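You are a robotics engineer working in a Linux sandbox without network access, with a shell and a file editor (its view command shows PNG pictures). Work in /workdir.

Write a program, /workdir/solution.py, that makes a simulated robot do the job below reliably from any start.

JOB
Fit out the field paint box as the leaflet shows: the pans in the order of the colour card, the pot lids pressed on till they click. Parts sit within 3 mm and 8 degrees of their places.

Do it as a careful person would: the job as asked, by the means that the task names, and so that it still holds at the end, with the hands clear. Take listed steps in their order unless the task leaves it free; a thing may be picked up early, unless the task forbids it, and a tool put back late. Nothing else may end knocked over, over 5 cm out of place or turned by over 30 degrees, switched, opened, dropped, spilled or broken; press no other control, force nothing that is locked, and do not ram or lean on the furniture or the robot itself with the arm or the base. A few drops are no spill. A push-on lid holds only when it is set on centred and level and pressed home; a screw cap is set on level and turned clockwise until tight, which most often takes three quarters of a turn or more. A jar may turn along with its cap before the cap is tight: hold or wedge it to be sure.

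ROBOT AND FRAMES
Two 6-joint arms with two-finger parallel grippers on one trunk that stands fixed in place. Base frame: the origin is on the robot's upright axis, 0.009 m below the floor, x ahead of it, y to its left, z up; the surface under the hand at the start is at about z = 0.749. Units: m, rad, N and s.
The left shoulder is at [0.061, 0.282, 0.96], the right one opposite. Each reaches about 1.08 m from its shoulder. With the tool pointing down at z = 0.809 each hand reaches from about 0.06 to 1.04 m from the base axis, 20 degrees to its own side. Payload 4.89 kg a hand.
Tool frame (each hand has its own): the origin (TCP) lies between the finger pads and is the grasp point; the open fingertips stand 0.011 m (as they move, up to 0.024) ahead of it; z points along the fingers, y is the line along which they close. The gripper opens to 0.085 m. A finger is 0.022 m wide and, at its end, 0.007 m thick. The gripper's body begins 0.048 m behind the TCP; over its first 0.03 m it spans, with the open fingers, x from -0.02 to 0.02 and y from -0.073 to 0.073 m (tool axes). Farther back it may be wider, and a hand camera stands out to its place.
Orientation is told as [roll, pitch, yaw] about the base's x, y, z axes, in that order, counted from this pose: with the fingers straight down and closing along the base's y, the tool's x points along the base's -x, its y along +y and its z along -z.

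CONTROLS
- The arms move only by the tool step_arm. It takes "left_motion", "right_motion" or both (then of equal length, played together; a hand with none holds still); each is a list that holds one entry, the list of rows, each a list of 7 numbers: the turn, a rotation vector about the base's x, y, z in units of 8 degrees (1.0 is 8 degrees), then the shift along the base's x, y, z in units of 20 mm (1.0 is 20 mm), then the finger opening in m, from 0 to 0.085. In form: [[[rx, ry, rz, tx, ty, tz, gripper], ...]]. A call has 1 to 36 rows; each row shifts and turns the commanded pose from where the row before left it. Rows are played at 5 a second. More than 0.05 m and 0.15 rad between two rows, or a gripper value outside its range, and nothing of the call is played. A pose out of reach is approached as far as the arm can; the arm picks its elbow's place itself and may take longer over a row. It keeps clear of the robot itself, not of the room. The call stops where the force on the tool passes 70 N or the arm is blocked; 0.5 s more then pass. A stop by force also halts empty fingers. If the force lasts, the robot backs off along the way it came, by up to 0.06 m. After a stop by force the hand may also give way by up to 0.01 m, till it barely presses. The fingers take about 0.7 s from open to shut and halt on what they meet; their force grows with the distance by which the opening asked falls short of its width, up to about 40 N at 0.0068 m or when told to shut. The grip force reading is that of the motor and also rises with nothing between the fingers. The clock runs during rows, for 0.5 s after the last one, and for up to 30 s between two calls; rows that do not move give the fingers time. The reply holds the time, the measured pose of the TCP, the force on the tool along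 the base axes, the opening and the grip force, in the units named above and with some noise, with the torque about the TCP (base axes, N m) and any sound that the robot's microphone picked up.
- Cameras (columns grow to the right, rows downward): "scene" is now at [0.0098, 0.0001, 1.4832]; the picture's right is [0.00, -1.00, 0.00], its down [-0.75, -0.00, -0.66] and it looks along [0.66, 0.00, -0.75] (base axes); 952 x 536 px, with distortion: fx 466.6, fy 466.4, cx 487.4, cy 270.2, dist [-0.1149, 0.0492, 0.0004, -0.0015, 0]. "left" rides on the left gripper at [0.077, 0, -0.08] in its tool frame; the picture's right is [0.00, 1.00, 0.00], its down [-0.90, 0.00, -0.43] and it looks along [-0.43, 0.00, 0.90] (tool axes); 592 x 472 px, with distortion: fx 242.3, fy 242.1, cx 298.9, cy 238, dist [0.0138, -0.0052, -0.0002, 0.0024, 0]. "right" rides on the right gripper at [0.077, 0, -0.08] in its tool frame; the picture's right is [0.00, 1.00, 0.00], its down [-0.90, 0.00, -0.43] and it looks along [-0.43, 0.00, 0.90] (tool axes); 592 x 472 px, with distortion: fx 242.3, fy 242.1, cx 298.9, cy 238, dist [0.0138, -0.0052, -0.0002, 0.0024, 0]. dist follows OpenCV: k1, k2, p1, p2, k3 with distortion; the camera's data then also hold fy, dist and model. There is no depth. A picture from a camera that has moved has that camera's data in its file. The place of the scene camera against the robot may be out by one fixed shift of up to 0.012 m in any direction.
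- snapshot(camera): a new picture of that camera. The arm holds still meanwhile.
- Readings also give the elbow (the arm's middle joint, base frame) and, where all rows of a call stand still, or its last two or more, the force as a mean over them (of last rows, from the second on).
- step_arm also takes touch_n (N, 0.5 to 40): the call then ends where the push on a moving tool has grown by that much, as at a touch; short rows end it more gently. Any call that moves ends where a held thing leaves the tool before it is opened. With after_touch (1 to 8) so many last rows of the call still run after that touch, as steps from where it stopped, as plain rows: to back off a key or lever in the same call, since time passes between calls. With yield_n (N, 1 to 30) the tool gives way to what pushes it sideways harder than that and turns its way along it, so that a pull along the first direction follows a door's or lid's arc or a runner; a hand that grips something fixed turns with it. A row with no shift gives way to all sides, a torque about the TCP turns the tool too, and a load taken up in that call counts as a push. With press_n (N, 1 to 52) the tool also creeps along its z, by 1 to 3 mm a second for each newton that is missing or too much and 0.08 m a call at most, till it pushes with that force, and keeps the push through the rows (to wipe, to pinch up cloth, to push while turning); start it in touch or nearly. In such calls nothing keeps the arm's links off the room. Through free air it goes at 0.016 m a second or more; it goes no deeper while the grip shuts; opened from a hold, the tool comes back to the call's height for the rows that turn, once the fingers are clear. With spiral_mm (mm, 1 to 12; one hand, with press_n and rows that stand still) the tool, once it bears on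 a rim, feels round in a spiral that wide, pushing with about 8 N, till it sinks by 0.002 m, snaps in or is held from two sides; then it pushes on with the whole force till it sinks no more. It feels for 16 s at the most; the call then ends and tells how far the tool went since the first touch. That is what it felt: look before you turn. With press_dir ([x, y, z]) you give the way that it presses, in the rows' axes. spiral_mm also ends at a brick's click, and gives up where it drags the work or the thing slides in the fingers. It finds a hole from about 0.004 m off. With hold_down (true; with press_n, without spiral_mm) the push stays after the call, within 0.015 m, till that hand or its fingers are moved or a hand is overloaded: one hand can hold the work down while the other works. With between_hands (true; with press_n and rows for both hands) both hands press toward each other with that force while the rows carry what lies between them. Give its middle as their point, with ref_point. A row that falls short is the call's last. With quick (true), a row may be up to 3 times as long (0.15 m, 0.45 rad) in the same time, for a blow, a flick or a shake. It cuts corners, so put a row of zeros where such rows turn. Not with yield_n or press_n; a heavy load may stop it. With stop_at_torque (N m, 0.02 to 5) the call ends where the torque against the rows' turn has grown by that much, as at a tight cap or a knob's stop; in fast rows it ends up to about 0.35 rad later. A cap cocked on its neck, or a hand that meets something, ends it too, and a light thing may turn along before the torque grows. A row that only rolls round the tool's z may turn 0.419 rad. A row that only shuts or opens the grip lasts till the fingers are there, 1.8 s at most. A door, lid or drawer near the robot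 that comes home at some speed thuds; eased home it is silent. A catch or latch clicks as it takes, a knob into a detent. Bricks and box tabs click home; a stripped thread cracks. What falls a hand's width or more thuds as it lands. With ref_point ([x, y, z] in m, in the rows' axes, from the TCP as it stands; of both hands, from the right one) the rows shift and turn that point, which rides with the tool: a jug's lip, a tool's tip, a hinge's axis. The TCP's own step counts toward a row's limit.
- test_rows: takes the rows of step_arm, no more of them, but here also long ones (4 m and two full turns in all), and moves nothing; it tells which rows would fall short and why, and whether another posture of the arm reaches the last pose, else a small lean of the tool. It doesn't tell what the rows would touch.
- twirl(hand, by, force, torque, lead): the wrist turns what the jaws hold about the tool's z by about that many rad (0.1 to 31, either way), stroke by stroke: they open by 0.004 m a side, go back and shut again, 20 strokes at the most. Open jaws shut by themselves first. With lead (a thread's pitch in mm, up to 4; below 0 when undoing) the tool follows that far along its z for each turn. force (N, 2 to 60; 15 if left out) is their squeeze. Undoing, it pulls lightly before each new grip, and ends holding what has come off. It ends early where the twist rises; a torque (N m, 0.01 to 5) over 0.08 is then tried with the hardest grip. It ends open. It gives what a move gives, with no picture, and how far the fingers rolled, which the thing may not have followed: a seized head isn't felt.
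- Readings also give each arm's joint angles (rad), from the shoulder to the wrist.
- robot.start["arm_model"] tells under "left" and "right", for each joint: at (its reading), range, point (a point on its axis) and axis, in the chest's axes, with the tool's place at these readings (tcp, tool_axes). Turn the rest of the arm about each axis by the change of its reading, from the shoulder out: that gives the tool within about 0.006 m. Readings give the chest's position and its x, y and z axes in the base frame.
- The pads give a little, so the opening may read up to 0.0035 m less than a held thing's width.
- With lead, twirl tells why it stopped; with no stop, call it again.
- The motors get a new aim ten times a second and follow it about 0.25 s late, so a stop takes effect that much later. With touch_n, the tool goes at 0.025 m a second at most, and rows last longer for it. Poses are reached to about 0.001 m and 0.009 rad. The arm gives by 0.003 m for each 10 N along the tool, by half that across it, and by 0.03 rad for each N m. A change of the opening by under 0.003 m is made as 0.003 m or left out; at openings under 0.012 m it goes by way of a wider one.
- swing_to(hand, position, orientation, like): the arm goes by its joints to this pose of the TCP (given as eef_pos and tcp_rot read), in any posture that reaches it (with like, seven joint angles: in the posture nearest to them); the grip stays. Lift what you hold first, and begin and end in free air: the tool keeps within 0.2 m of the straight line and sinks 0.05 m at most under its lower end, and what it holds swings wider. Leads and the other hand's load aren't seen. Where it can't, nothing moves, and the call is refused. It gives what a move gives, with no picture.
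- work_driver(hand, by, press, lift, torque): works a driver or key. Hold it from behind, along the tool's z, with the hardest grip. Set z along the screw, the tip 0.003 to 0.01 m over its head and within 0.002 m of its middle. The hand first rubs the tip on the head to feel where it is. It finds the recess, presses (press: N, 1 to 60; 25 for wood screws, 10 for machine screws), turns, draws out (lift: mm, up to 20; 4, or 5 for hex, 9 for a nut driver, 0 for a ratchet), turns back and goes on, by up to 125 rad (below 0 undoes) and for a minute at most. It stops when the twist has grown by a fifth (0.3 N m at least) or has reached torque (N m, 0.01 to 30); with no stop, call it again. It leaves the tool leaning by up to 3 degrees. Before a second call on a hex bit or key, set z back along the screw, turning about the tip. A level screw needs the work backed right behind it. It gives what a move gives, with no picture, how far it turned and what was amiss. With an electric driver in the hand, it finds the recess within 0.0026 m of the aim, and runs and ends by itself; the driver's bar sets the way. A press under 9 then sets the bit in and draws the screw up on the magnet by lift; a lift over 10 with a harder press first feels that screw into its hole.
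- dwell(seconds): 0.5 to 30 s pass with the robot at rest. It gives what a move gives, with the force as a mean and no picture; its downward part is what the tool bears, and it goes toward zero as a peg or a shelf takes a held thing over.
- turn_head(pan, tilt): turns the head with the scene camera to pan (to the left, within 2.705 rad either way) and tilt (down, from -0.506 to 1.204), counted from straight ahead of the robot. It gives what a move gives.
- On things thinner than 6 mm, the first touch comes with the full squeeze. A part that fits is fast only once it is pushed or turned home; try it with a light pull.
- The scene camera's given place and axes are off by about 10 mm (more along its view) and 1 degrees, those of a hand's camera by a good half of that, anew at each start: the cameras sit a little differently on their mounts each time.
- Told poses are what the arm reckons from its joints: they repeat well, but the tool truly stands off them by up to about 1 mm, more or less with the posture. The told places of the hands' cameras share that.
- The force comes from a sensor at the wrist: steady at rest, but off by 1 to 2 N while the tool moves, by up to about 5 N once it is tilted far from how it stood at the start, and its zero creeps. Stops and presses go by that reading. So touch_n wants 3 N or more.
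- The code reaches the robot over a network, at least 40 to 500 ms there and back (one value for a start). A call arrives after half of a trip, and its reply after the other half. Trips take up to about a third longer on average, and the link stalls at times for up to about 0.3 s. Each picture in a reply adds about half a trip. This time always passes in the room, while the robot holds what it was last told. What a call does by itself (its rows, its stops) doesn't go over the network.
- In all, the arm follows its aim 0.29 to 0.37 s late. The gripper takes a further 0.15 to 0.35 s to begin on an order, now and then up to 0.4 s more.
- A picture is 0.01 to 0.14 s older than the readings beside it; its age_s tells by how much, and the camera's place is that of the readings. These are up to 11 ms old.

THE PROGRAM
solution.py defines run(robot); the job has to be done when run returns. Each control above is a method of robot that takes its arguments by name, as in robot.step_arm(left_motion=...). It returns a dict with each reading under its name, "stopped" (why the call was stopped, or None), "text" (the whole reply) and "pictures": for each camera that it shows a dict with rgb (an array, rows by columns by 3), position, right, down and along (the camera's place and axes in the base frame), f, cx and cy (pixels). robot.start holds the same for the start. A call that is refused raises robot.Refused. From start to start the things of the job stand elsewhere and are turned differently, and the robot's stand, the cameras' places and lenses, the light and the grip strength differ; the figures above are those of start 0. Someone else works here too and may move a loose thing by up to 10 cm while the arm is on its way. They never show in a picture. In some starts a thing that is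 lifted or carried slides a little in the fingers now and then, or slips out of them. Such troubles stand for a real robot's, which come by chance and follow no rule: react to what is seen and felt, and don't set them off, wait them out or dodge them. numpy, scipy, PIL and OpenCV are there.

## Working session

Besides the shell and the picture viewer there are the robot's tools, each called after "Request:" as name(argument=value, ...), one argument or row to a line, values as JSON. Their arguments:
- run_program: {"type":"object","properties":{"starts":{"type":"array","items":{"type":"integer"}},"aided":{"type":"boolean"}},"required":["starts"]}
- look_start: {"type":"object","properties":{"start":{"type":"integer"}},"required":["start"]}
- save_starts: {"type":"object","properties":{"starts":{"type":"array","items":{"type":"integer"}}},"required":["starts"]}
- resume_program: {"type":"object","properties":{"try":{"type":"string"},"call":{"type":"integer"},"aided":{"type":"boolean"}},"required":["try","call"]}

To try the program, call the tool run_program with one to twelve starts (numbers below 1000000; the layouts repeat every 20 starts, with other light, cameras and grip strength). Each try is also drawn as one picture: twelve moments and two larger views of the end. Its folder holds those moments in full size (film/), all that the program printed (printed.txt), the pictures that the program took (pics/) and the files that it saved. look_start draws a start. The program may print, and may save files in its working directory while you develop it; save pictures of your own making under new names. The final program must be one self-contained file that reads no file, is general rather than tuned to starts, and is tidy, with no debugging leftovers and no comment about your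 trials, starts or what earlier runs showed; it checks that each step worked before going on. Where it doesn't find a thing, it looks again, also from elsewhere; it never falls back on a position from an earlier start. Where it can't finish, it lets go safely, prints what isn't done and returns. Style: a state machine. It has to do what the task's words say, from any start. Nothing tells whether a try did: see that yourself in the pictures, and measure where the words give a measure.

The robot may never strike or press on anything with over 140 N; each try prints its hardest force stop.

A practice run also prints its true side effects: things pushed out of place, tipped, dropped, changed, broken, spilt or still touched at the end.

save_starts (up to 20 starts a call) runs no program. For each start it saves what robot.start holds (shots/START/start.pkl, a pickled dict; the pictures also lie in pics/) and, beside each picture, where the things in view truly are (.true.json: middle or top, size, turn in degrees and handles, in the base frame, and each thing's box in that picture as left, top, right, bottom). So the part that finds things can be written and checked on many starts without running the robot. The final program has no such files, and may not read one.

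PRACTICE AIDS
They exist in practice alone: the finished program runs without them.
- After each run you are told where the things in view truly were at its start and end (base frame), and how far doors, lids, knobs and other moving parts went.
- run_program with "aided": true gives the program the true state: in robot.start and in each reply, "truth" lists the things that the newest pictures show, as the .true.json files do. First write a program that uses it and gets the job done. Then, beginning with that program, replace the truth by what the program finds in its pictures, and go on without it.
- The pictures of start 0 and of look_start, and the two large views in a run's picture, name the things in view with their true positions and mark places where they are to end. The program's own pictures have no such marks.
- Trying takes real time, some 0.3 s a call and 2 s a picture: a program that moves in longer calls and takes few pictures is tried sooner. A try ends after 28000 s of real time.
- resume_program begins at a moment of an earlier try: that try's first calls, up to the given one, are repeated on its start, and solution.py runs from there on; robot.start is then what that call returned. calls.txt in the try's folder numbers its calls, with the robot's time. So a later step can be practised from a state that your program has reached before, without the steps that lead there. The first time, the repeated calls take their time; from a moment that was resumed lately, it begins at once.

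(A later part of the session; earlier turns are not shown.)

```bash
cd /workdir && cat src/d_view.py src/e_find.py
```

```text
# ---------------------------------------------------------------- pictures

def distinctness(slope):
    """0 for the relative slope of wood grain or a soft shadow, 1 for that of a thing's edge."""
    return np.clip((slope - 0.018) / 0.04, 0, 1)


class View:
    """A picture with the pose and the lens of its camera."""
    DIRECTIONS = 12
    BLACK = 25  # added to brightness in ratios, against the grain in the dark

    def __init__(self, picture, correction=np.eye(4)):
        self.rgb = np.asarray(picture["rgb"], np.float32)
        self.smooth = cv2.GaussianBlur(self.rgb, (0, 0), 0.6)
        axes = np.array([picture["right"], picture["down"], picture["along"]], float).T
        self.told = frame(Rotation.from_matrix(axes).as_matrix(), picture["position"])
        self.pose = self.told @ correction
        self.focal = np.array([picture["f"], picture.get("fy", picture["f"])])
        self.middle = np.array([picture["cx"], picture["cy"]])
        self.lens = np.array(picture.get("dist", np.zeros(5)), float)
        self.whole = np.pad(np.ones(np.subtract(self.rgb.shape[:2], 8), np.uint8), 4)
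        self.clear = self.whole  # 1 where nothing is in the way

    @property
    def eye(self):
        return self.pose[:3, 3]

    def project(self, points):
        local = (np.asarray(points) - self.eye) @ self.pose[:3, :3]
        flat = local[..., :2] / np.maximum(local[..., 2:], 1e-3)
        x, y = flat[..., 0], flat[..., 1]
        k1, k2, p1, p2, k3 = self.lens
        r = np.minimum(x * x + y * y, 3.0)
        radial = 1 + r * (k1 + r * (k2 + r * k3)) + 2 * (p1 * y.clip(-2, 2) + p2 * x.clip(-2, 2))
        return np.stack([x * radial + p2 * r, y * radial + p1 * r], -1) * self.focal + self.middle

    def cast(self, pixels, height):
        """The points at this height that the pixels show."""
        matrix = np.array([[self.focal[0], 0, self.middle[0]], [0, self.focal[1], self.middle[1]], [0, 0, 1]])
        flat = cv2.undistortPoints(np.array(pixels, float).reshape(-1, 1, 2), matrix, self.lens)[:, 0]
        rays = np.c_[flat, np.ones(len(flat))] @ self.pose[:3, :3].T
        return self.eye + rays * (height - self.eye[2]) / rays[:, 2:]

    def masked(self, clear):
        view = copy(self)
        view.clear = clear
        return view

    def unmasked(self):
        return self.masked(self.whole)

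    def behind(self, bodies, margin=2):
        """This view without what the convex bodies with these corners hide."""
        clear = self.clear.copy()
        for body in bodies:
            hull = cv2.convexHull(self.project(body).clip(-9999, 9999).round().astype(np.int32))
            cv2.fillConvexPoly(clear, hull, 0)
            cv2.polylines(clear, [hull], True, 0, 2 * margin + 1)
        return self.masked(clear)

    def shows(self, pixels):
        limit = np.array(self.clear.shape[::-1]) - 1
        index = np.clip(pixels.round(), 0, limit).astype(int)
        return self.clear[index[..., 1], index[..., 0]] > 0

    def sample(self, pixels, image=None):
        pixels = pixels.astype(np.float32)
        return cv2.remap(self.rgb if image is None else image, pixels[..., 0], pixels[..., 1],
                         cv2.INTER_CUBIC, borderMode=cv2.BORDER_REPLICATE)

    def colour(self, points, least):
        """The median colour at these points, or None if too few of them show."""
        pixels = self.project(points)
        seen = self.shows(pixels)
        return np.median(self.sample(pixels[None, seen])[0], axis=0) if seen.sum() >= least else None

    @cached_property
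    def nearness(self):
        """For each direction, a map that is 100 on distinct edges across it and falls off beside them."""
        dx, dy = (cv2.Sobel(self.smooth, -1, *order, scale=1 / 8) / (self.smooth + self.BLACK)
                  for order in ((1, 0), (0, 1)))
        channel = np.argmax(dx * dx + dy * dy, axis=2)[..., None]
        dx, dy = (np.take_along_axis(d, channel, 2)[..., 0] for d in (dx, dy))
        crests = cv2.Canny((dx * 1000).astype(np.int16), (dy * 1000).astype(np.int16), 15, 15, L2gradient=True)
        strength = 100 * distinctness(np.hypot(dx, dy)) * (crests > 0)
        bearing, maps = np.arctan2(dy, dx), []
        for k in range(self.DIRECTIONS):
            layer = (strength * (abs(np.cos(bearing - k * np.pi / self.DIRECTIONS)) > 0.94)).astype(np.uint8)
            for shape in (cv2.MORPH_CROSS, cv2.MORPH_RECT) * 2:
                layer = np.maximum(layer, cv2.subtract(cv2.dilate(layer, cv2.getStructuringElement(shape, (3, 3))), 22))
            maps.append(layer)
        return np.array(maps)

    def trace(self, points, tangents):
        """Where edge samples show: pixels, normals in the picture, and pixels per metre of edge."""
        pixels = self.project(points)
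        along = (self.project(points + tangents * 1e-4) - pixels) / 1e-4
        return pixels, unit(along)[..., ::-1] * [-1, 1], np.linalg.norm(along, axis=-1)

    def edges_beside(self, pixels, normals, contrast, reach):
        """How far along each normal the picture has an edge, and how distinct that is."""
        steps = np.arange(-np.ceil(reach) - 1, np.ceil(reach) + 1.1, 0.5)
        across = pixels[:, None] + normals[:, None] * steps[:, None]
        aside = (normals[:, ::-1] * [1, -1])[:, None]
        strips = [self.sample(across + k * aside, self.smooth) for k in (-1.5, -0.5, 0.5, 1.5)]
        profile = sum(strips) / 4
        slope = profile[:, 2:] - profile[:, :-2]
        slant = (strips[2] + strips[3] - strips[0] - strips[1])[:, 2:-2] / 4
        strength = np.linalg.norm(slope, axis=2)
        before, here, after = strength[:, :-2], strength[:, 1:-1], strength[:, 2:]
        peak = (here >= before) & (here > after) & (here > 1.7 * np.linalg.norm(slant, axis=2))
        peak &= slope[:, 1:-1].sum(2) * contrast[:, None] >= 0
        distinct = peak * distinctness((abs(slope[:, 1:-1]) / (profile[:, 2:-2] + self.BLACK)).max(2))
        place = steps[2:-2] + 0.25 * (before - after) / np.minimum(before - 2 * here + after, -1e-6)
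        merit = distinct * np.sqrt(here) * np.exp(-0.7 * (steps[2:-2] / reach) ** 2)
        best = np.arange(len(pixels)), merit.argmax(1)
        return np.where(merit[best] > 0, place[best], 0), distinct[best]


@dataclass
class Match:
    """The samples of a model that a view shows, and the edges found near them."""
    points: np.ndarray
    pixels: np.ndarray
    normals: np.ndarray
    lengths: np.ndarray
    offsets: np.ndarray
    distinct: np.ndarray

    def misses(self, view, pose):
        """How far, in pixels, the model at this pose lies from the edges that were found."""
        moved = view.project(carry(pose, self.points)) - self.pixels
        return ((moved * self.normals).sum(1) - self.offsets)[self.distinct > 0.1]


def match(edges, pose, view, reach):
    eye = carry(inverse(pose), view.eye)
    edges = edges[facing(edges, eye)]
    a_shows, b_shows = (((eye - edges[:, POINT]) * edges[:, face]).sum(1) > 0 for face in (FACE_A, FACE_B))
    edges[(edges[:, ROUNDED] > 0) & b_shows, CONTRAST] *= -1
    crease = a_shows & b_shows & (edges[:, FACE_A] != edges[:, FACE_B]).any(1)
    edges[crease, LENGTH] *= 0.4  # the light may leave both of its faces equally bright
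    pixels, normals, scale = view.trace(carry(pose, edges[:, POINT]), edges[:, TANGENT] @ pose[:3, :3].T)
    seen = view.shows(pixels)
    edges, pixels, normals = edges[seen], pixels[seen], normals[seen]
    found = view.edges_beside(pixels, normals, edges[:, CONTRAST], reach) if seen.any() else np.zeros((2, 0))
    return Match(edges[:, POINT], pixels, normals, scale[seen] * edges[:, LENGTH], *found)


def fit(edges, guess, views, slack, reaches=(4, 2.5, 1.5, 1.5)):
    """Moves a model onto the edges in the views. slack is the guess's doubt along and about its axes."""
    step = np.zeros(6)
    for reach in reaches:
        pose = guess @ twist(step)
        matches = [(view, match(edges, pose, view, reach)) for view in views]
        trials = [pose] + [guess @ twist(step + nudge) for nudge in np.eye(6) * 1e-5]
        miss, *nudged = [np.concatenate([m.misses(view, trial) for view, m in matches]) for trial in trials]
        jacobian = (np.array(nudged) - miss).T / 1e-5
        prior, change = np.diag(1 / np.square(slack)), np.zeros(6)
        for scale in (reach, reach / 2, reach / 3):
            weight = 1 / (1 + ((miss + jacobian @ change) / scale) ** 2)
            change = -np.linalg.solve(jacobian.T * weight @ jacobian + prior,
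                                      jacobian.T * weight @ miss + prior @ step)
        step = step + change
    return guess @ twist(step)


def agreement(edges, pose, views):
    """The share of a model's edges that the views bear out, and those edges' length in pixels."""
    matches = [match(edges, pose, view, 1.5) for view in views]
    total = sum(m.lengths.sum() for m in matches)
    borne_out = sum(m.lengths * m.distinct @ np.clip(1.8 - abs(m.offsets), 0, 1) for m in matches)
    return float(borne_out / max(total, 1)), float(total)


# ---------------------------------------------------------------- finding the box

def grid(low, high, step):
    """Points (rows along x, columns along y) in the plane z = 0."""
    x, y = np.meshgrid(np.arange(low[0], high[0], step), np.arange(low[1], high[1], step), indexing="ij")
    return np.stack([x, y, 0 * x], -1)


def inside(points, centre, half):
    return (abs(points[..., :2] - np.asarray(centre)[:2]) < half).all(-1)


def spot_box(view, near, span, heights, yaws, seated):
    """Finds the open box by its white tray and its card, within span of the pose near; or gives None."""
    step = 4
    plan = grid((-108, -160), (280, 160), step)
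    drawing = np.where(inside(plan, (84, 0), (168, 135)), 0.0, 0.3).astype(np.float32)
    drawing[inside(plan, (0, 0), (77, 128)) | inside(plan, (169, 0), (77, 128))] = 1
    for patch in PATCHES:
        drawing[inside(plan, patch, (18, 16))] = 0.25
    for seat in seated:
        drawing[inside(carry(inverse(seat.pose), plan * MM), (0, 0), seat.kind.size[:2] / 2)] = 0.3
    area = grid(plan[0, 0] - span / MM, plan[-1, -1] + span / MM, step) * MM
    whiteness = cv2.GaussianBlur(view.rgb.min(2), (0, 0), 1)
    best, pose = 0.55, None
    for height, yaw in itertools.product(heights, yaws):
        plane = near @ shift(z=height) @ turn(z=yaw)
        seen = view.sample(view.project(carry(plane, area)), whiteness)
        _, likeness, _, (column, row) = cv2.minMaxLoc(cv2.matchTemplate(seen, drawing, cv2.TM_CCOEFF_NORMED))
        if likeness > best:
            best, pose = likeness, plane @ shift(*area[row, column] - plan[0, 0] * MM)
    if pose is None:
        return None
    pose = fit(BOX_EDGES, pose, [view], [0.02, 0.02, 0.02, 0.01, 0.01, 0.1], (4, 4, 2.5, 1.5))
    return pose if agreement(BOX_EDGES, pose, [view])[0] > 0.6 else None


def calibrate(views, boxes):
    """Finds how a hand camera truly sits from views of the box, each with the box's pose as it shows there.

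    Returns the camera's correction and the box's pose, or None if the views do not agree."""
    matches = [match(BOX_EDGES, box, view, 1.5) for view, box in zip(views, boxes)]
    guess = squared(boxes[0], Z)

    def unpack(values):
        return twist(values[:6] * 1e-3), guess @ shift(*values[6:9] * MM) @ turn(z=values[9] * 1e-3)

    def misses(values):
        correction, box = unpack(values)
        for view in views:
            view.pose = view.told @ correction
        return np.concatenate([m.misses(view, box) for view, m in zip(views, matches)] + [values[:6] / 10])

    values = least_squares(misses, np.zeros(10), loss="soft_l1", f_scale=0.4).x
    return unpack(values) if np.percentile(abs(misses(values)), 85) < 1.5 else None
```

```bash
cd /workdir && cat src/e_room.py
```

```text
# ---------------------------------------------------------------- what stands where

@dataclass(eq=False)
class Part:
    kind: Kind
    pose: np.ndarray
    share: float = 1.0                         # of its edges that the pictures bore out
    tints: list = field(default_factory=list)  # its colour in each picture, where white is 1

    @property
    def place(self):
        return self.pose[:3, 3]

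    @property
    def body(self):
        return carry(self.pose, self.kind.corners)

    @property
    def block(self):
        return self.pose, self.kind.size / 2

    @property
    def stump(self):
        """The block into which no other part can reach."""
        return self.pose @ shift(z=-self.kind.hollow / 2), (self.kind.size - self.kind.hollow * Z) / 2

    @property
    def upright(self):
        return self.kind is BRUSH or tilt(self.pose) < 50 * DEG

    @property
    def shows_paint(self):
        return self.kind is PAN and self.upright

    @property
    def skin(self):
        """Points at which its colour shows from above."""
        return carry(self.pose, self.kind.skin) if self.upright else self.place + ring(8, 4) * MM

    def is_at(self, goal):
        """Whether it sits at the goal, with a margin for what the pictures cannot tell."""
        off = abs(carry(inverse(goal), self.place))
        near = np.hypot(*off[:2]) < 2 * MM and off[2] < (3 if self.kind is LID else 2) * MM
        return near and angle(self.kind.twin(self.pose, goal), goal) < 4.5 * DEG


def gaps(points, blocks):
    """How far each point is from the nearest block (pose, half size); negative inside one."""
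    nearest = np.full(points.shape[:-1], np.inf)
    for pose, half in blocks:
        nearest = np.minimum(nearest, (abs((points - pose[:3, 3]) @ pose[:3, :3]) - half).max(-1))
    return nearest


def hides(other, part, eye):
    """Whether the other part stands between the part's upper edges and the eye."""
    points = carry(part.pose, part.kind.top_edges(part.pose)[:, POINT])
    sights = points + unit(eye - points) * np.arange(3, 70, 3)[:, None, None] * MM
    return gaps(sights, [other.block]).min() < 0


def slab(pose, low, high):
    """The block between two corners, given in mm in the pose's frame."""
    return pose @ shift(*np.add(low, high) / 2 * MM), np.subtract(high, low) / 2 * MM


class Bench:
    """The box on its mat, with the parts around it and in it."""

    def __init__(self, box):
        self.box, self.mat = box, box @ MAT_ON_BOX
        self.loose = []   # parts
        self.seated = []  # seats that have their parts

    def fitted(self, seat):
        return Part(seat.kind, self.box @ seat.pose)

    def open_seats(self):
        """The seats that can take a part now, in the leaflet's order."""
        return [seat for seat in SEATS if seat not in self.seated and seat.carrier in (None, *self.seated)]

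    def parts(self, *but):
        return ([part for part in self.loose if part not in but]
                + [self.fitted(seat) for seat in self.seated if seat not in but])

    def missing(self, kind):
        """How many parts of this kind are still to be found."""
        return (sum(seat.kind is kind and seat not in self.seated for seat in SEATS)
                - sum(part.kind is kind for part in self.loose))

    @property
    def ceiling(self):
        """A height at which a fingertip or a carried part passes over everything."""
        return max([self.mat[2, 3] + POT.size[2]] + [part.body[:, 2].max() for part in self.parts()]) + 12 * MM

    def fixtures(self):
        return [slab(self.mat, *ends) for ends in (TABLE, MAT)] + [slab(self.box, *ends) for ends in BOX_SLABS]

    def brackets(self):
        return [(self.box @ shift(seat.middle[0] * MM, (seat.middle[1] + end * seat.bracket[0]) * MM),
                 np.multiply(seat.bracket[1], (0.5, 0.5, 1)) * MM) for seat in SEATS if seat.bracket for end in (-1, 1)]

    def heights(self, points):
        """The height of the table, the mat, the box or what is seated in it, under each point."""
        top = np.zeros(len(points))
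        for pose, half in self.fixtures() + self.brackets() + [self.fitted(seat).block for seat in self.seated]:
            over = inside(carry(inverse(pose), points), (0, 0), half[:2])
            top[over] = np.maximum(top[over], pose[2, 3] + half[2])
        return top

    def tints(self, views, points):
        """The colours at these points, with each view's exposure and cast taken out by way of the mat."""
        bare = carry(self.mat, grid(MAT[0], MAT[1], 15).reshape(-1, 3) * MM)
        bare = bare[gaps(bare, [slab(self.box, *BOX)]) > 15 * MM]
        colours = [(view.colour(points, len(points) / 2), view.colour(bare, 20)) for view in views]
        return [colour / mat * MAT_TINT for colour, mat in colours if colour is not None and mat is not None]

    def unhidden(self, views, part, *but):
        """The views without what other parts hide of this one."""
        others = self.parts(part, *but)
        return [view.behind([other.body for other in others if hides(other, part, view.eye)]) for view in views]


# ---------------------------------------------------------------- finding the parts

TILE = 30 * MM
SHIFTS = grid((-16, -16), (17, 17), 2).reshape(-1, 3) * MM  # within a tile
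SURE = 0.74  # a part is there if the pictures bear out this share of its edges


def best_views(views, place, count=3):
    """The nearest views that show a place and what is just around it."""
    around = place + ring(36, 0) * MM
    showing = [view for view in views if view.shows(view.project(around)).mean() > 0.7]
    return sorted(showing, key=lambda view: np.linalg.norm(view.eye - place))[:count]


def busy(view, place):
    """Whether edges meet near a place, as they do on every part."""
    pixels = view.project(place + grid((-TILE, -TILE), (TILE, TILE), 2 * MM).reshape(-1, 3))
    column, row = pixels[view.shows(pixels)].round().astype(int).T
    counts = (view.nearness[:, row, column] > 50).sum(1)
    return max(np.minimum(counts, np.roll(counts, k)).max() for k in (4, 5, 6)) > 8


def footings(bench, place, thorough):
    """The heights that a part on this tile may stand on, each with the ways it may lean there (rotation vectors)."""
    around = grid((-24, -24), (25, 25), 4).reshape(-1, 3) * MM
    heights = bench.heights(place + around)
    levels, counts = np.unique(heights.round(3), return_counts=True)
    yield from ((level, np.zeros((1, 3))) for level in levels[counts > 20])
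    axes, lifts = [unit(np.cross(heights @ around, Z))], [0] if len(levels) > 1 else []
    if thorough:
        axes = ring(2, 0, 8)
        lifts = np.arange(0, bench.heights(place + 2 * around).max() - levels[0] + 2 * MM, 5 * MM)
    leans = np.array([np.zeros(3)] + [axis * slope * DEG for axis in axes for slope in (18, 35)])
    yield from ((levels[0] + lift, leans) for lift in lifts)


def search_tile(kind, rest, ground, leans, relief, views):
    """The pose that suits the views best for a part at this rest on the tile around ground, with its score."""
    edges = kind.top_edges(rest)
    edges = edges[np.linspace(0, len(edges) - 1, min(len(edges), 50)).astype(int)]
    yaws = np.arange(0, kind.period if rest[2, 2] ** 2 > 0.5 else np.pi, min(10 * DEG, 9 * MM / kind.size.max()))
    spun = Rotation.from_rotvec(np.outer(yaws, Z)).as_matrix() @ rest[:3, :3]
    tips = (leans @ spun).reshape(-1, 3) * [min(1, 35 * MM / kind.size[1]), 1, 1]  # long parts pitch less
    rotations = spun.repeat(len(leans), axis=0) @ Rotation.from_rotvec(tips).as_matrix()
    poses = np.array([frame(rotation, ground + kind.depth(rotation) * Z) for rotation in rotations])
    axes = poses[:, :3, :3].transpose(0, 2, 1)
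    scores = np.where(poses[:, 2, 3:] > relief - 2 * MM, 0.0, -1.0)
    for view in views:
        rows, columns = view.clear.shape
        pixels, normals, _ = view.trace(edges[:, POINT] @ axes + poses[:, None, :3, 3], edges[:, TANGENT] @ axes)
        layer = (np.arctan2(normals[..., 1], normals[..., 0]) / np.pi * View.DIRECTIONS).round().astype(int)
        index = pixels.round().astype(int) @ [1, columns] + layer % View.DIRECTIONS * rows * columns
        top = ground + kind.size[2] * Z
        slide = (view.project(top + SHIFTS) - view.project(top)).round().astype(int) @ [1, columns]
        near = view.nearness.take(index[..., None] + slide, mode="clip")
        near[~view.shows(pixels)] = 50
        scores += near.sum(1, dtype=np.uint16) / (100 * len(views) * len(edges))
    i, j = np.unravel_index(scores.argmax(), scores.shape)
    return scores[i, j], shift(*SHIFTS[j]) @ poses[i]


def doubt(pose, millimetres, degrees):
    """Doubts along and about the outer axes, as slack along and about the pose's own."""
    return np.sqrt(np.square(np.array([millimetres, degrees]) * [[MM], [DEG]]) @ np.square(pose[:3, :3])).ravel()


def refit(kind, guess, views, rise=1.0, lean=2.0, reach=4.0):
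    """The part as the views show it near a guess, whose height (mm) and tilt (degrees) are in doubt by so much."""

    def fitted(start):
        edges = kind.upper_edges(start)
        pose = fit(edges, start, views, doubt(start, (4, 4, rise), (lean, lean, 10)), (reach, reach, 2.5, 1.5, 1.5))
        poses = [fit(edges, pose, [view], (0.7 * MM,) * 3 + (0.2 * DEG,) * 3, (2.5,)) for view in views]
        shares, lengths = np.array([agreement(edges, seen, [view]) for seen, view in zip(poses, views)]).T
        return (shares - 0.5) @ lengths, Part(kind, kind.twin(pose, start), shares @ lengths / max(lengths.sum(), 1))

    readings = [fitted(guess) if views else (0, Part(kind, guess, 0.0))]
    if (first := readings[0][1]).share > 0.5:
        readings += [fitted(first.pose @ move) for move in kind.lookalikes]
    return max(readings, key=lambda reading: reading[0])[1]


def in_fingers(kind, tool, hold, view):
    """A held part as the view shows it. It may have slid or turned between the pads since its pose was hold."""
    edges, views = kind.edges.copy(), [view.unmasked()]
    edges[:, POINT] *= 1 - 2 * kind.squash / kind.size * hold[1, :3] ** 2

    def fitted(guess, millimetres, degrees, reaches):
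        pose = fit(edges, tool @ guess, views, doubt(hold, millimetres, degrees), reaches)
        return Part(kind, kind.twin(pose, tool @ hold), agreement(edges, pose, views)[0])

    best = fitted(hold, (0.3, 0.3, 0.03), (0.1, 0.1, 0.5), (1.5, 1.5))
    merit = best.share
    for turned, out, aside in itertools.product((0, -12, 12, -24, 24), (0, 4), (0, -4, 4, -8, 8)):
        rarity = 0.08 + 0.015 * np.hypot(out, aside) + (0.2 if turned else 0)
        if merit + rarity < 1:
            guess = frame(turn(y=turned * DEG)[:3, :3] @ hold[:3, :3], hold[:3, 3] + np.array([aside, 0, out]) * MM)
            slid = fitted(guess, (0.3, 0.3, 0.6), (0.2, 3 if turned else 0.2, 0.7), (5, 4, 2.5, 1.5, 1.5))
            if slid.share - rarity > merit:
                best, merit = slid, slid.share - rarity
    return best


def unlikeness(tints, samples):
    """How far a colour is from a sample, measured by what grain, shadow and sheen can do to it."""
    tint, sample = np.median(tints, axis=0), np.median(samples, axis=0)
    miss, mean = tint - sample, (tint + sample) / 2
    spread = 0.035 ** 2 * np.eye(3) + 0.17 ** 2 * np.outer(mean, mean) + 0.07 ** 2
    return float(np.sqrt(miss @ np.linalg.solve(spread, miss)))


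def guesses(bench, views, places, thorough):
    """Where missing parts may lie on the tiles at these places: each as its kind, a rough pose and if it is flat."""
    kinds = [kind for kind in KINDS if bench.missing(kind)]
    for place in places + 10 * MM * Z:
        near = best_views(views, place)
        if near and all(busy(view, place) for view in near[:2]):
            grounds = [(np.r_[place[:2], height], leans) for height, leans in footings(bench, place, thorough)]
            relief = bench.heights(place + SHIFTS)
            for kind in kinds:
                found = [(*search_tile(kind, rest, ground, leans, relief, near), len(leans) == 1)
                         for rest in (kind.rests if thorough or kind is PAN else kind.rests[:1])
                         for ground, leans in grounds]
                found.sort(key=lambda guess: -guess[0])
                yield from ((kind, pose, flat) for score, pose, flat in found[:10 if thorough else 6] if score > 0.52)
    for part in map(bench.fitted, bench.open_seats()):
        if part.kind in kinds and inside(places, part.place, TILE).any():
            yield part.kind, part.pose, False


def find_parts(bench, views, places, thorough):
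    """The parts on the tiles at these places that the bench does not know of yet."""
    views = [view.behind([part.body for part in bench.loose]) for view in views]
    candidates = []
    for kind, pose, flat in guesses(bench, views, places, thorough):
        near = best_views(views, pose[:3, 3], 4)
        doubts = {} if flat and kind not in (RAIL, BRUSH) else {"rise": 3, "lean": 8}
        part = refit(kind, pose, near, **doubts)
        if thorough and part.share > 0.55:
            near = bench.unhidden(near, part)
            part = refit(kind, part.pose, near, **doubts)
        if part.share > SURE:
            part.pose = kind.settled(part.pose)
            tints = bench.tints(near, part.skin)
            if part.shows_paint or tints and unlikeness(tints, [kind.tint]) < 4:
                part.tints = tints if part.shows_paint else []
                candidates.append(part)
    candidates.sort(key=lambda part: -part.share - 0.1 * (part.kind is RAIL))
    parts = []
    for part in candidates:
        others, outline = parts + bench.parts(), part.kind.edges[:, POINT]
        below, core = carry(part.pose, outline) - 4 * MM * Z, carry(part.pose, outline * 0.6)
        borne = gaps(below, [other.block for other in others] + bench.fixtures() + bench.brackets()).min() < 0
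        apart = gaps(core, [other.stump for other in others] + bench.fixtures()).min() > 0
        if borne and apart and sum(other.kind is part.kind for other in parts) < bench.missing(part.kind):
            parts.append(part)
    return parts
```

```bash
cd /workdir && cat src/f_arm.py src/g_plan.py
```

```text
# ---------------------------------------------------------------- arms

DOWN = frame(np.diag([-1.0, 1.0, -1.0]))
NARROW = 0.013
WIDE = 0.085


class Setback(Exception):
    """A step did not work out."""


def pointing(yaw, pitch=0.0):
    """The tool pointing down. A positive pitch lifts the camera's side of the hand."""
    return turn(y=pitch, z=yaw) @ DOWN


def fingertip(opening):
    """How far the fingertips stand ahead of the TCP."""
    return float(np.interp(opening, [0, 0.019, 0.030, 0.045, 0.060, 0.085],
                           [0.0242, 0.0242, 0.0237, 0.0221, 0.0194, 0.011]))


def hand_bodies(opening):
    """The hand as blocks of eight corners in the tool frame, the two pads first."""
    tip, gap = fingertip(opening) / MM, opening / 2 / MM

    def wedge(front, back):
        return np.vstack([corners((-x, y0), (x, y1)) @ np.eye(2, 3) + z * Z for x, y0, y1, z in (front, back)])

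    finger = [wedge((11, gap, gap + 7, tip), (11, gap, gap + 8, tip - 38)),
              wedge((7, gap + 7, gap + 11, tip - 3), (8, gap + 7, gap + 17, tip - 38)),
              wedge((13, gap + 3, gap + 19, tip - 38), (20, gap - 2, gap + 31, tip - 54)),
              wedge((20, gap - 2, gap + 31, tip - 54), (20, 5, gap * 0.3 + 61, -62))]
    bodies = [body * [1, side, 1] for body in finger for side in (1, -1)]
    bodies += [wedge((20, -30, 30, -48), (38, -40, 40, -78))]
    return [body * MM for body in bodies]


WRIST_BODIES = [corners(low, high) * MM for low, high in [
    ((65, -15, -110), (100, 15, -73)), ((-65, -20, -135), (38, 20, -80)), ((-45, -45, -300), (45, 45, -110))]]


def forearm_end(tool, side):
    """Where the forearm joins the wrist. It runs on the outer side of the hand."""
    wrist = carry(tool, -0.242 * Z)
    span = wrist[:2] - (0.06, 0.42 * side)
    ahead = spoke(np.arctan2(span[1], span[0]) + side * np.arcsin(min(1, 0.134 / np.linalg.norm(span))))
    left = np.cross(Z, ahead)
    return wrist + 0.1 * unit(np.cross(left, tool[:3, 2])) + 0.127 * side * left


class Link:
    """The line to the robot, with its latest readings."""

    def __init__(self, robot):
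        self.robot, self.reading = robot, robot.start
        self.clicked = False

    def call(self, control, **arguments):
        try:
            reply = getattr(self.robot, control)(**arguments)
        except self.robot.Refused as refusal:
            raise Setback(f"{control} was refused: {refusal}") from refusal
        if "t" in reply:
            self.reading = {**self.reading, **reply}
        self.clicked |= any(sound in str(reply.get("heard")) for sound in ("click", "snap"))
        return reply

    def picture(self, camera):
        return self.call("snapshot", camera=camera)["pictures"][camera]


class Arm:
    """One arm with its gripper and camera."""

    def __init__(self, link, name):
        self.link, self.name = link, name
        self.side = 1 if name == "left" else -1
        self.aim = self.pose
        self.opening = min(self.width, WIDE)
        self.told_mount = inverse(self.pose) @ View(link.reading["pictures"][name]).told
        self.correction, self.calibrated = np.eye(4), False

    def read(self, what):
        return self.link.reading[f"{self.name}_{what}"]

    @property
    def pose(self):
        return shift(*self.read("eef_pos")) @ turn(*self.read("tcp_rot")) @ DOWN

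    @property
    def width(self):
        return self.read("gripper_width")

    @property
    def grips(self):
        """Whether something keeps the fingers from closing as far as they were told."""
        return self.width > self.opening + 1.2 * MM

    def look(self):
        view = View(self.link.picture(self.name), self.correction)
        return view.behind(carry(self.pose, hand_bodies(self.width)), margin=3)

    def viewpoint(self, point, yaw, pitch, range_):
        """The tool pose from which the point shows at this range, clear of the fingers."""
        camera = pointing(yaw, pitch) @ self.told_mount @ self.correction @ turn(x=12 * DEG)
        return shift(*(point - carry(camera, range_ * Z))) @ pointing(yaw, pitch)

    def rows(self, path, pace, spin):
        """Rows along straight lines through the poses. The wrist turns through the front, never the back."""
        rows, last = [], self.aim
        for goal in path:
            start = last
            yaw, swing = heading(start), heading(goal) - heading(start)
            lean = turn(z=-yaw) @ frame(start[:3, :3])
            bend = untwist(inverse(lean) @ turn(z=-heading(goal)) @ frame(goal[:3, :3]))
            count = int(max(distance(start, goal) / pace, (abs(swing) + np.linalg.norm(bend)) / spin)) + 1
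            for share in np.arange(1, count + 1) / count:
                pose = turn(z=yaw + share * swing) @ lean @ twist(share * bend)
                pose[:3, 3] = start[:3, 3] + share * (goal[:3, 3] - start[:3, 3])
                rotation = Rotation.from_matrix(pose[:3, :3] @ last[:3, :3].T).as_rotvec()
                rows.append(np.r_[rotation / (8 * DEG), (pose[:3, 3] - last[:3, 3]) / 0.02, self.opening].tolist())
                last = pose
        return rows

    def still(self, count):
        return [[0.0] * 6 + [self.opening]] * count

    def reaches(self, *path):
        try:
            reply = self.link.call("test_rows", **{f"{self.name}_motion": [self.rows(path, 1.0, 0.8)]})
        except Setback:
            return False
        return "fall short" not in reply["text"]

    def play(self, rows, **options):
        for first in range(0, len(rows), 36):
            reply = self.link.call("step_arm", **{f"{self.name}_motion": [rows[first:first + 36]]}, **options)
            if reply["stopped"]:
                break
        return reply

    def move(self, *path, pace=0.045, touch=None):
        """Goes through the poses. With touch (N) it halts at a contact, and tells whether it did."""
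        reply = self.play(self.rows(path, pace, 0.14) + self.still(2), **({"touch_n": touch} if touch else {}))
        if reply["stopped"] or distance(path[-1], self.pose) > 1.5 * MM or angle(path[-1], self.pose) > DEG:
            self.aim = self.pose
        else:
            # The arm settles a little off its aim, and the aim drifts: split the difference.
            self.aim = path[-1] @ twist(untwist(inverse(path[-1]) @ self.pose) / 2)
        if reply["stopped"] and (not touch or "left the tool" in reply["stopped"]):
            raise Setback(f"the {self.name} arm {reply['stopped']}")
        return bool(reply["stopped"])

    def grip(self, opening):
        self.opening = float(np.clip(opening, 0, WIDE))
        self.play(self.still(3))

    def press(self, force, **options):
        """Pushes along the fingers. The aim then lies ahead of the tool by as much as the arm gives."""
        self.play(self.still(8), press_n=force, **options)
        self.aim = self.pose @ shift(z=0.3 * MM * force)


# ---------------------------------------------------------------- choosing a grasp

@dataclass(eq=False)
class Grasp:
    """A way to take a part."""
    tool: np.ndarray  # in the part's frame
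    width: float
    opening: float
    cost: float
    square: bool      # whether the part can go into its seat like this


@cache
def hand_points(opening):
    shares = np.einsum("ia,jb,kc->ijkabc", *[np.linspace([1, 0], [0, 1], n) for n in (8, 5, 3)])
    return np.vstack([shares.reshape(-1, 8) @ body for body in hand_bodies(opening) + WRIST_BODIES])


def awkwardness(tool):
    """What speaks against this orientation of the hand; infinite if the camera or the wrist comes too low."""
    lean = np.arccos(-tool[2, 2].clip(-1, 1))
    if lean > 61 * DEG or tool[2, 0] < np.sin(-37 * DEG) or abs(heading(tool)) > 150 * DEG:
        return np.inf
    return (lean / (40 * DEG)) ** 2 + (heading(tool) / (110 * DEG)) ** 4


def crowding(bench, part, tool, opening):
    """What speaks against the hand standing here; large if it would touch something."""
    points = carry(tool, hand_points(round(opening, 4)))
    others = [other.block for other in bench.parts(part) if distance(other.pose, tool) < 0.2]
    leaflet = slab(bench.mat @ shift(0.205) @ turn(y=22 * DEG), (0, -400, -20), (300, 400, 300))  # wherever it stands

    def lack(blocks, wanted):
        return max(0.0, wanted - gaps(points, blocks).min() / MM)

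    return (4 * lack(bench.fixtures(), 1.9) ** 2 + 0.7 * lack(others, 3) ** 2
            + 15 * np.log1p((lack([leaflet], 10) / 27) ** 2))


def grasps(bench, part):
    """The ways to take a part where it lies, the best first."""
    kind, found = part.kind, []
    for spin, slant in itertools.product(range(0, 360, 15 if kind is LID else 90), range(-180, 180, 5)):
        axes = turn(slant * DEG, 0, spin * DEG) @ pointing(90 * DEG)
        proper = spin % round(kind.period / DEG) == 0
        width, cost = kind.size[0 if proper else 1], awkwardness(part.pose @ axes)
        if width > WIDE or np.isinf(cost) or slant % 90 not in (0, 20, 35, 45, 55, 70):
            continue
        bite = kind.bite + (2 * MM if slant % 90 else 0)
        top = kind.depth(inverse(axes)) if kind not in (RAIL, BRUSH) else kind.size[2] / 2 + abs(axes[2, 0]) * 11 * MM
        options = []
        for shallower, margin in itertools.product((0, 1.5, 3), (9, 5)):
            tool = axes @ shift(z=bite - shallower * MM - top - fingertip(width))
            opening = width + margin * MM
            extra = 0.25 * shallower ** 2 + 0.15 * (9 - margin) + crowding(bench, part, part.pose @ tool, opening)
            options.append(Grasp(tool, width, opening, cost + extra, proper and slant == 0))
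        found.append(min(options, key=lambda grasp: grasp.cost))
    return sorted(found, key=lambda grasp: grasp.cost)


def free_spots(bench, part, side):
    """Bare places on one side of the mat where a hand works at ease, the best first."""
    radius = np.linalg.norm(part.kind.size) / 2
    spots = carry(bench.mat, grid(np.add(MAT[0], radius / MM + 5), np.subtract(MAT[1], radius / MM + 5), 10) * MM)
    spots = spots.reshape(-1, 3)
    room = gaps(spots, [other.block for other in bench.parts(part)] + [slab(bench.box, *BOX)]) - radius
    cost = np.linalg.norm(spots[:, :2] - (0.58, 0.25 * side), axis=1) + 8 * np.maximum(0, 30 * MM - room)
    chosen = []
    for i in np.argsort(cost):
        if room[i] > 0 and len(chosen) < 3 and all(np.linalg.norm(spots[i] - spot) > 0.06 for spot in chosen):
            chosen.append(spots[i])
    return chosen


def landings(bench, part, grasp, side):
    """Poses in which a part, so held, can be put on the mat, with their costs. Upright is best."""
    found = []
    for spot, rest in itertools.product(free_spots(bench, part, side), part.kind.rests):
        held = rest @ grasp.tool
        for yaw in (90, -90, 45, -45, 0) if abs(held[2, 1]) < 0.1 else ():
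            pose = shift(*spot + part.kind.depth(rest) * Z) @ turn(z=yaw * DEG - heading(held)) @ rest
            tool = pose @ grasp.tool
            if np.isfinite(cost := awkwardness(tool)):
                cost += 8 * tilt(rest) / (90 * DEG) + (1 if tilt(rest) > 0 and abs(yaw) < 90 else 0)
                cost += 5 * np.linalg.norm(carry(tool, -0.15 * Z)[:2] - (0.58, 0.2 * side))
                found.append((cost + crowding(bench, part, tool, grasp.width + 6 * MM), pose))
    return sorted(found, key=lambda landing: landing[0])


def drawn_back(bench, tool):
    """The tool, moved back along the fingers till it passes over everything."""
    lowest = carry(tool, hand_points(NARROW))[:, 2].min()
    return tool @ shift(z=-max(45 * MM, (bench.ceiling - lowest) / -tool[2, 2]))


def raised(bench, tool, points):
    """The tool, raised till these points, which go with it, pass over everything."""
    lowest = min(points[:, 2].min(), carry(tool, hand_points(NARROW))[:, 2].min())
    return shift(z=max(0.0, bench.ceiling - lowest)) @ tool
```

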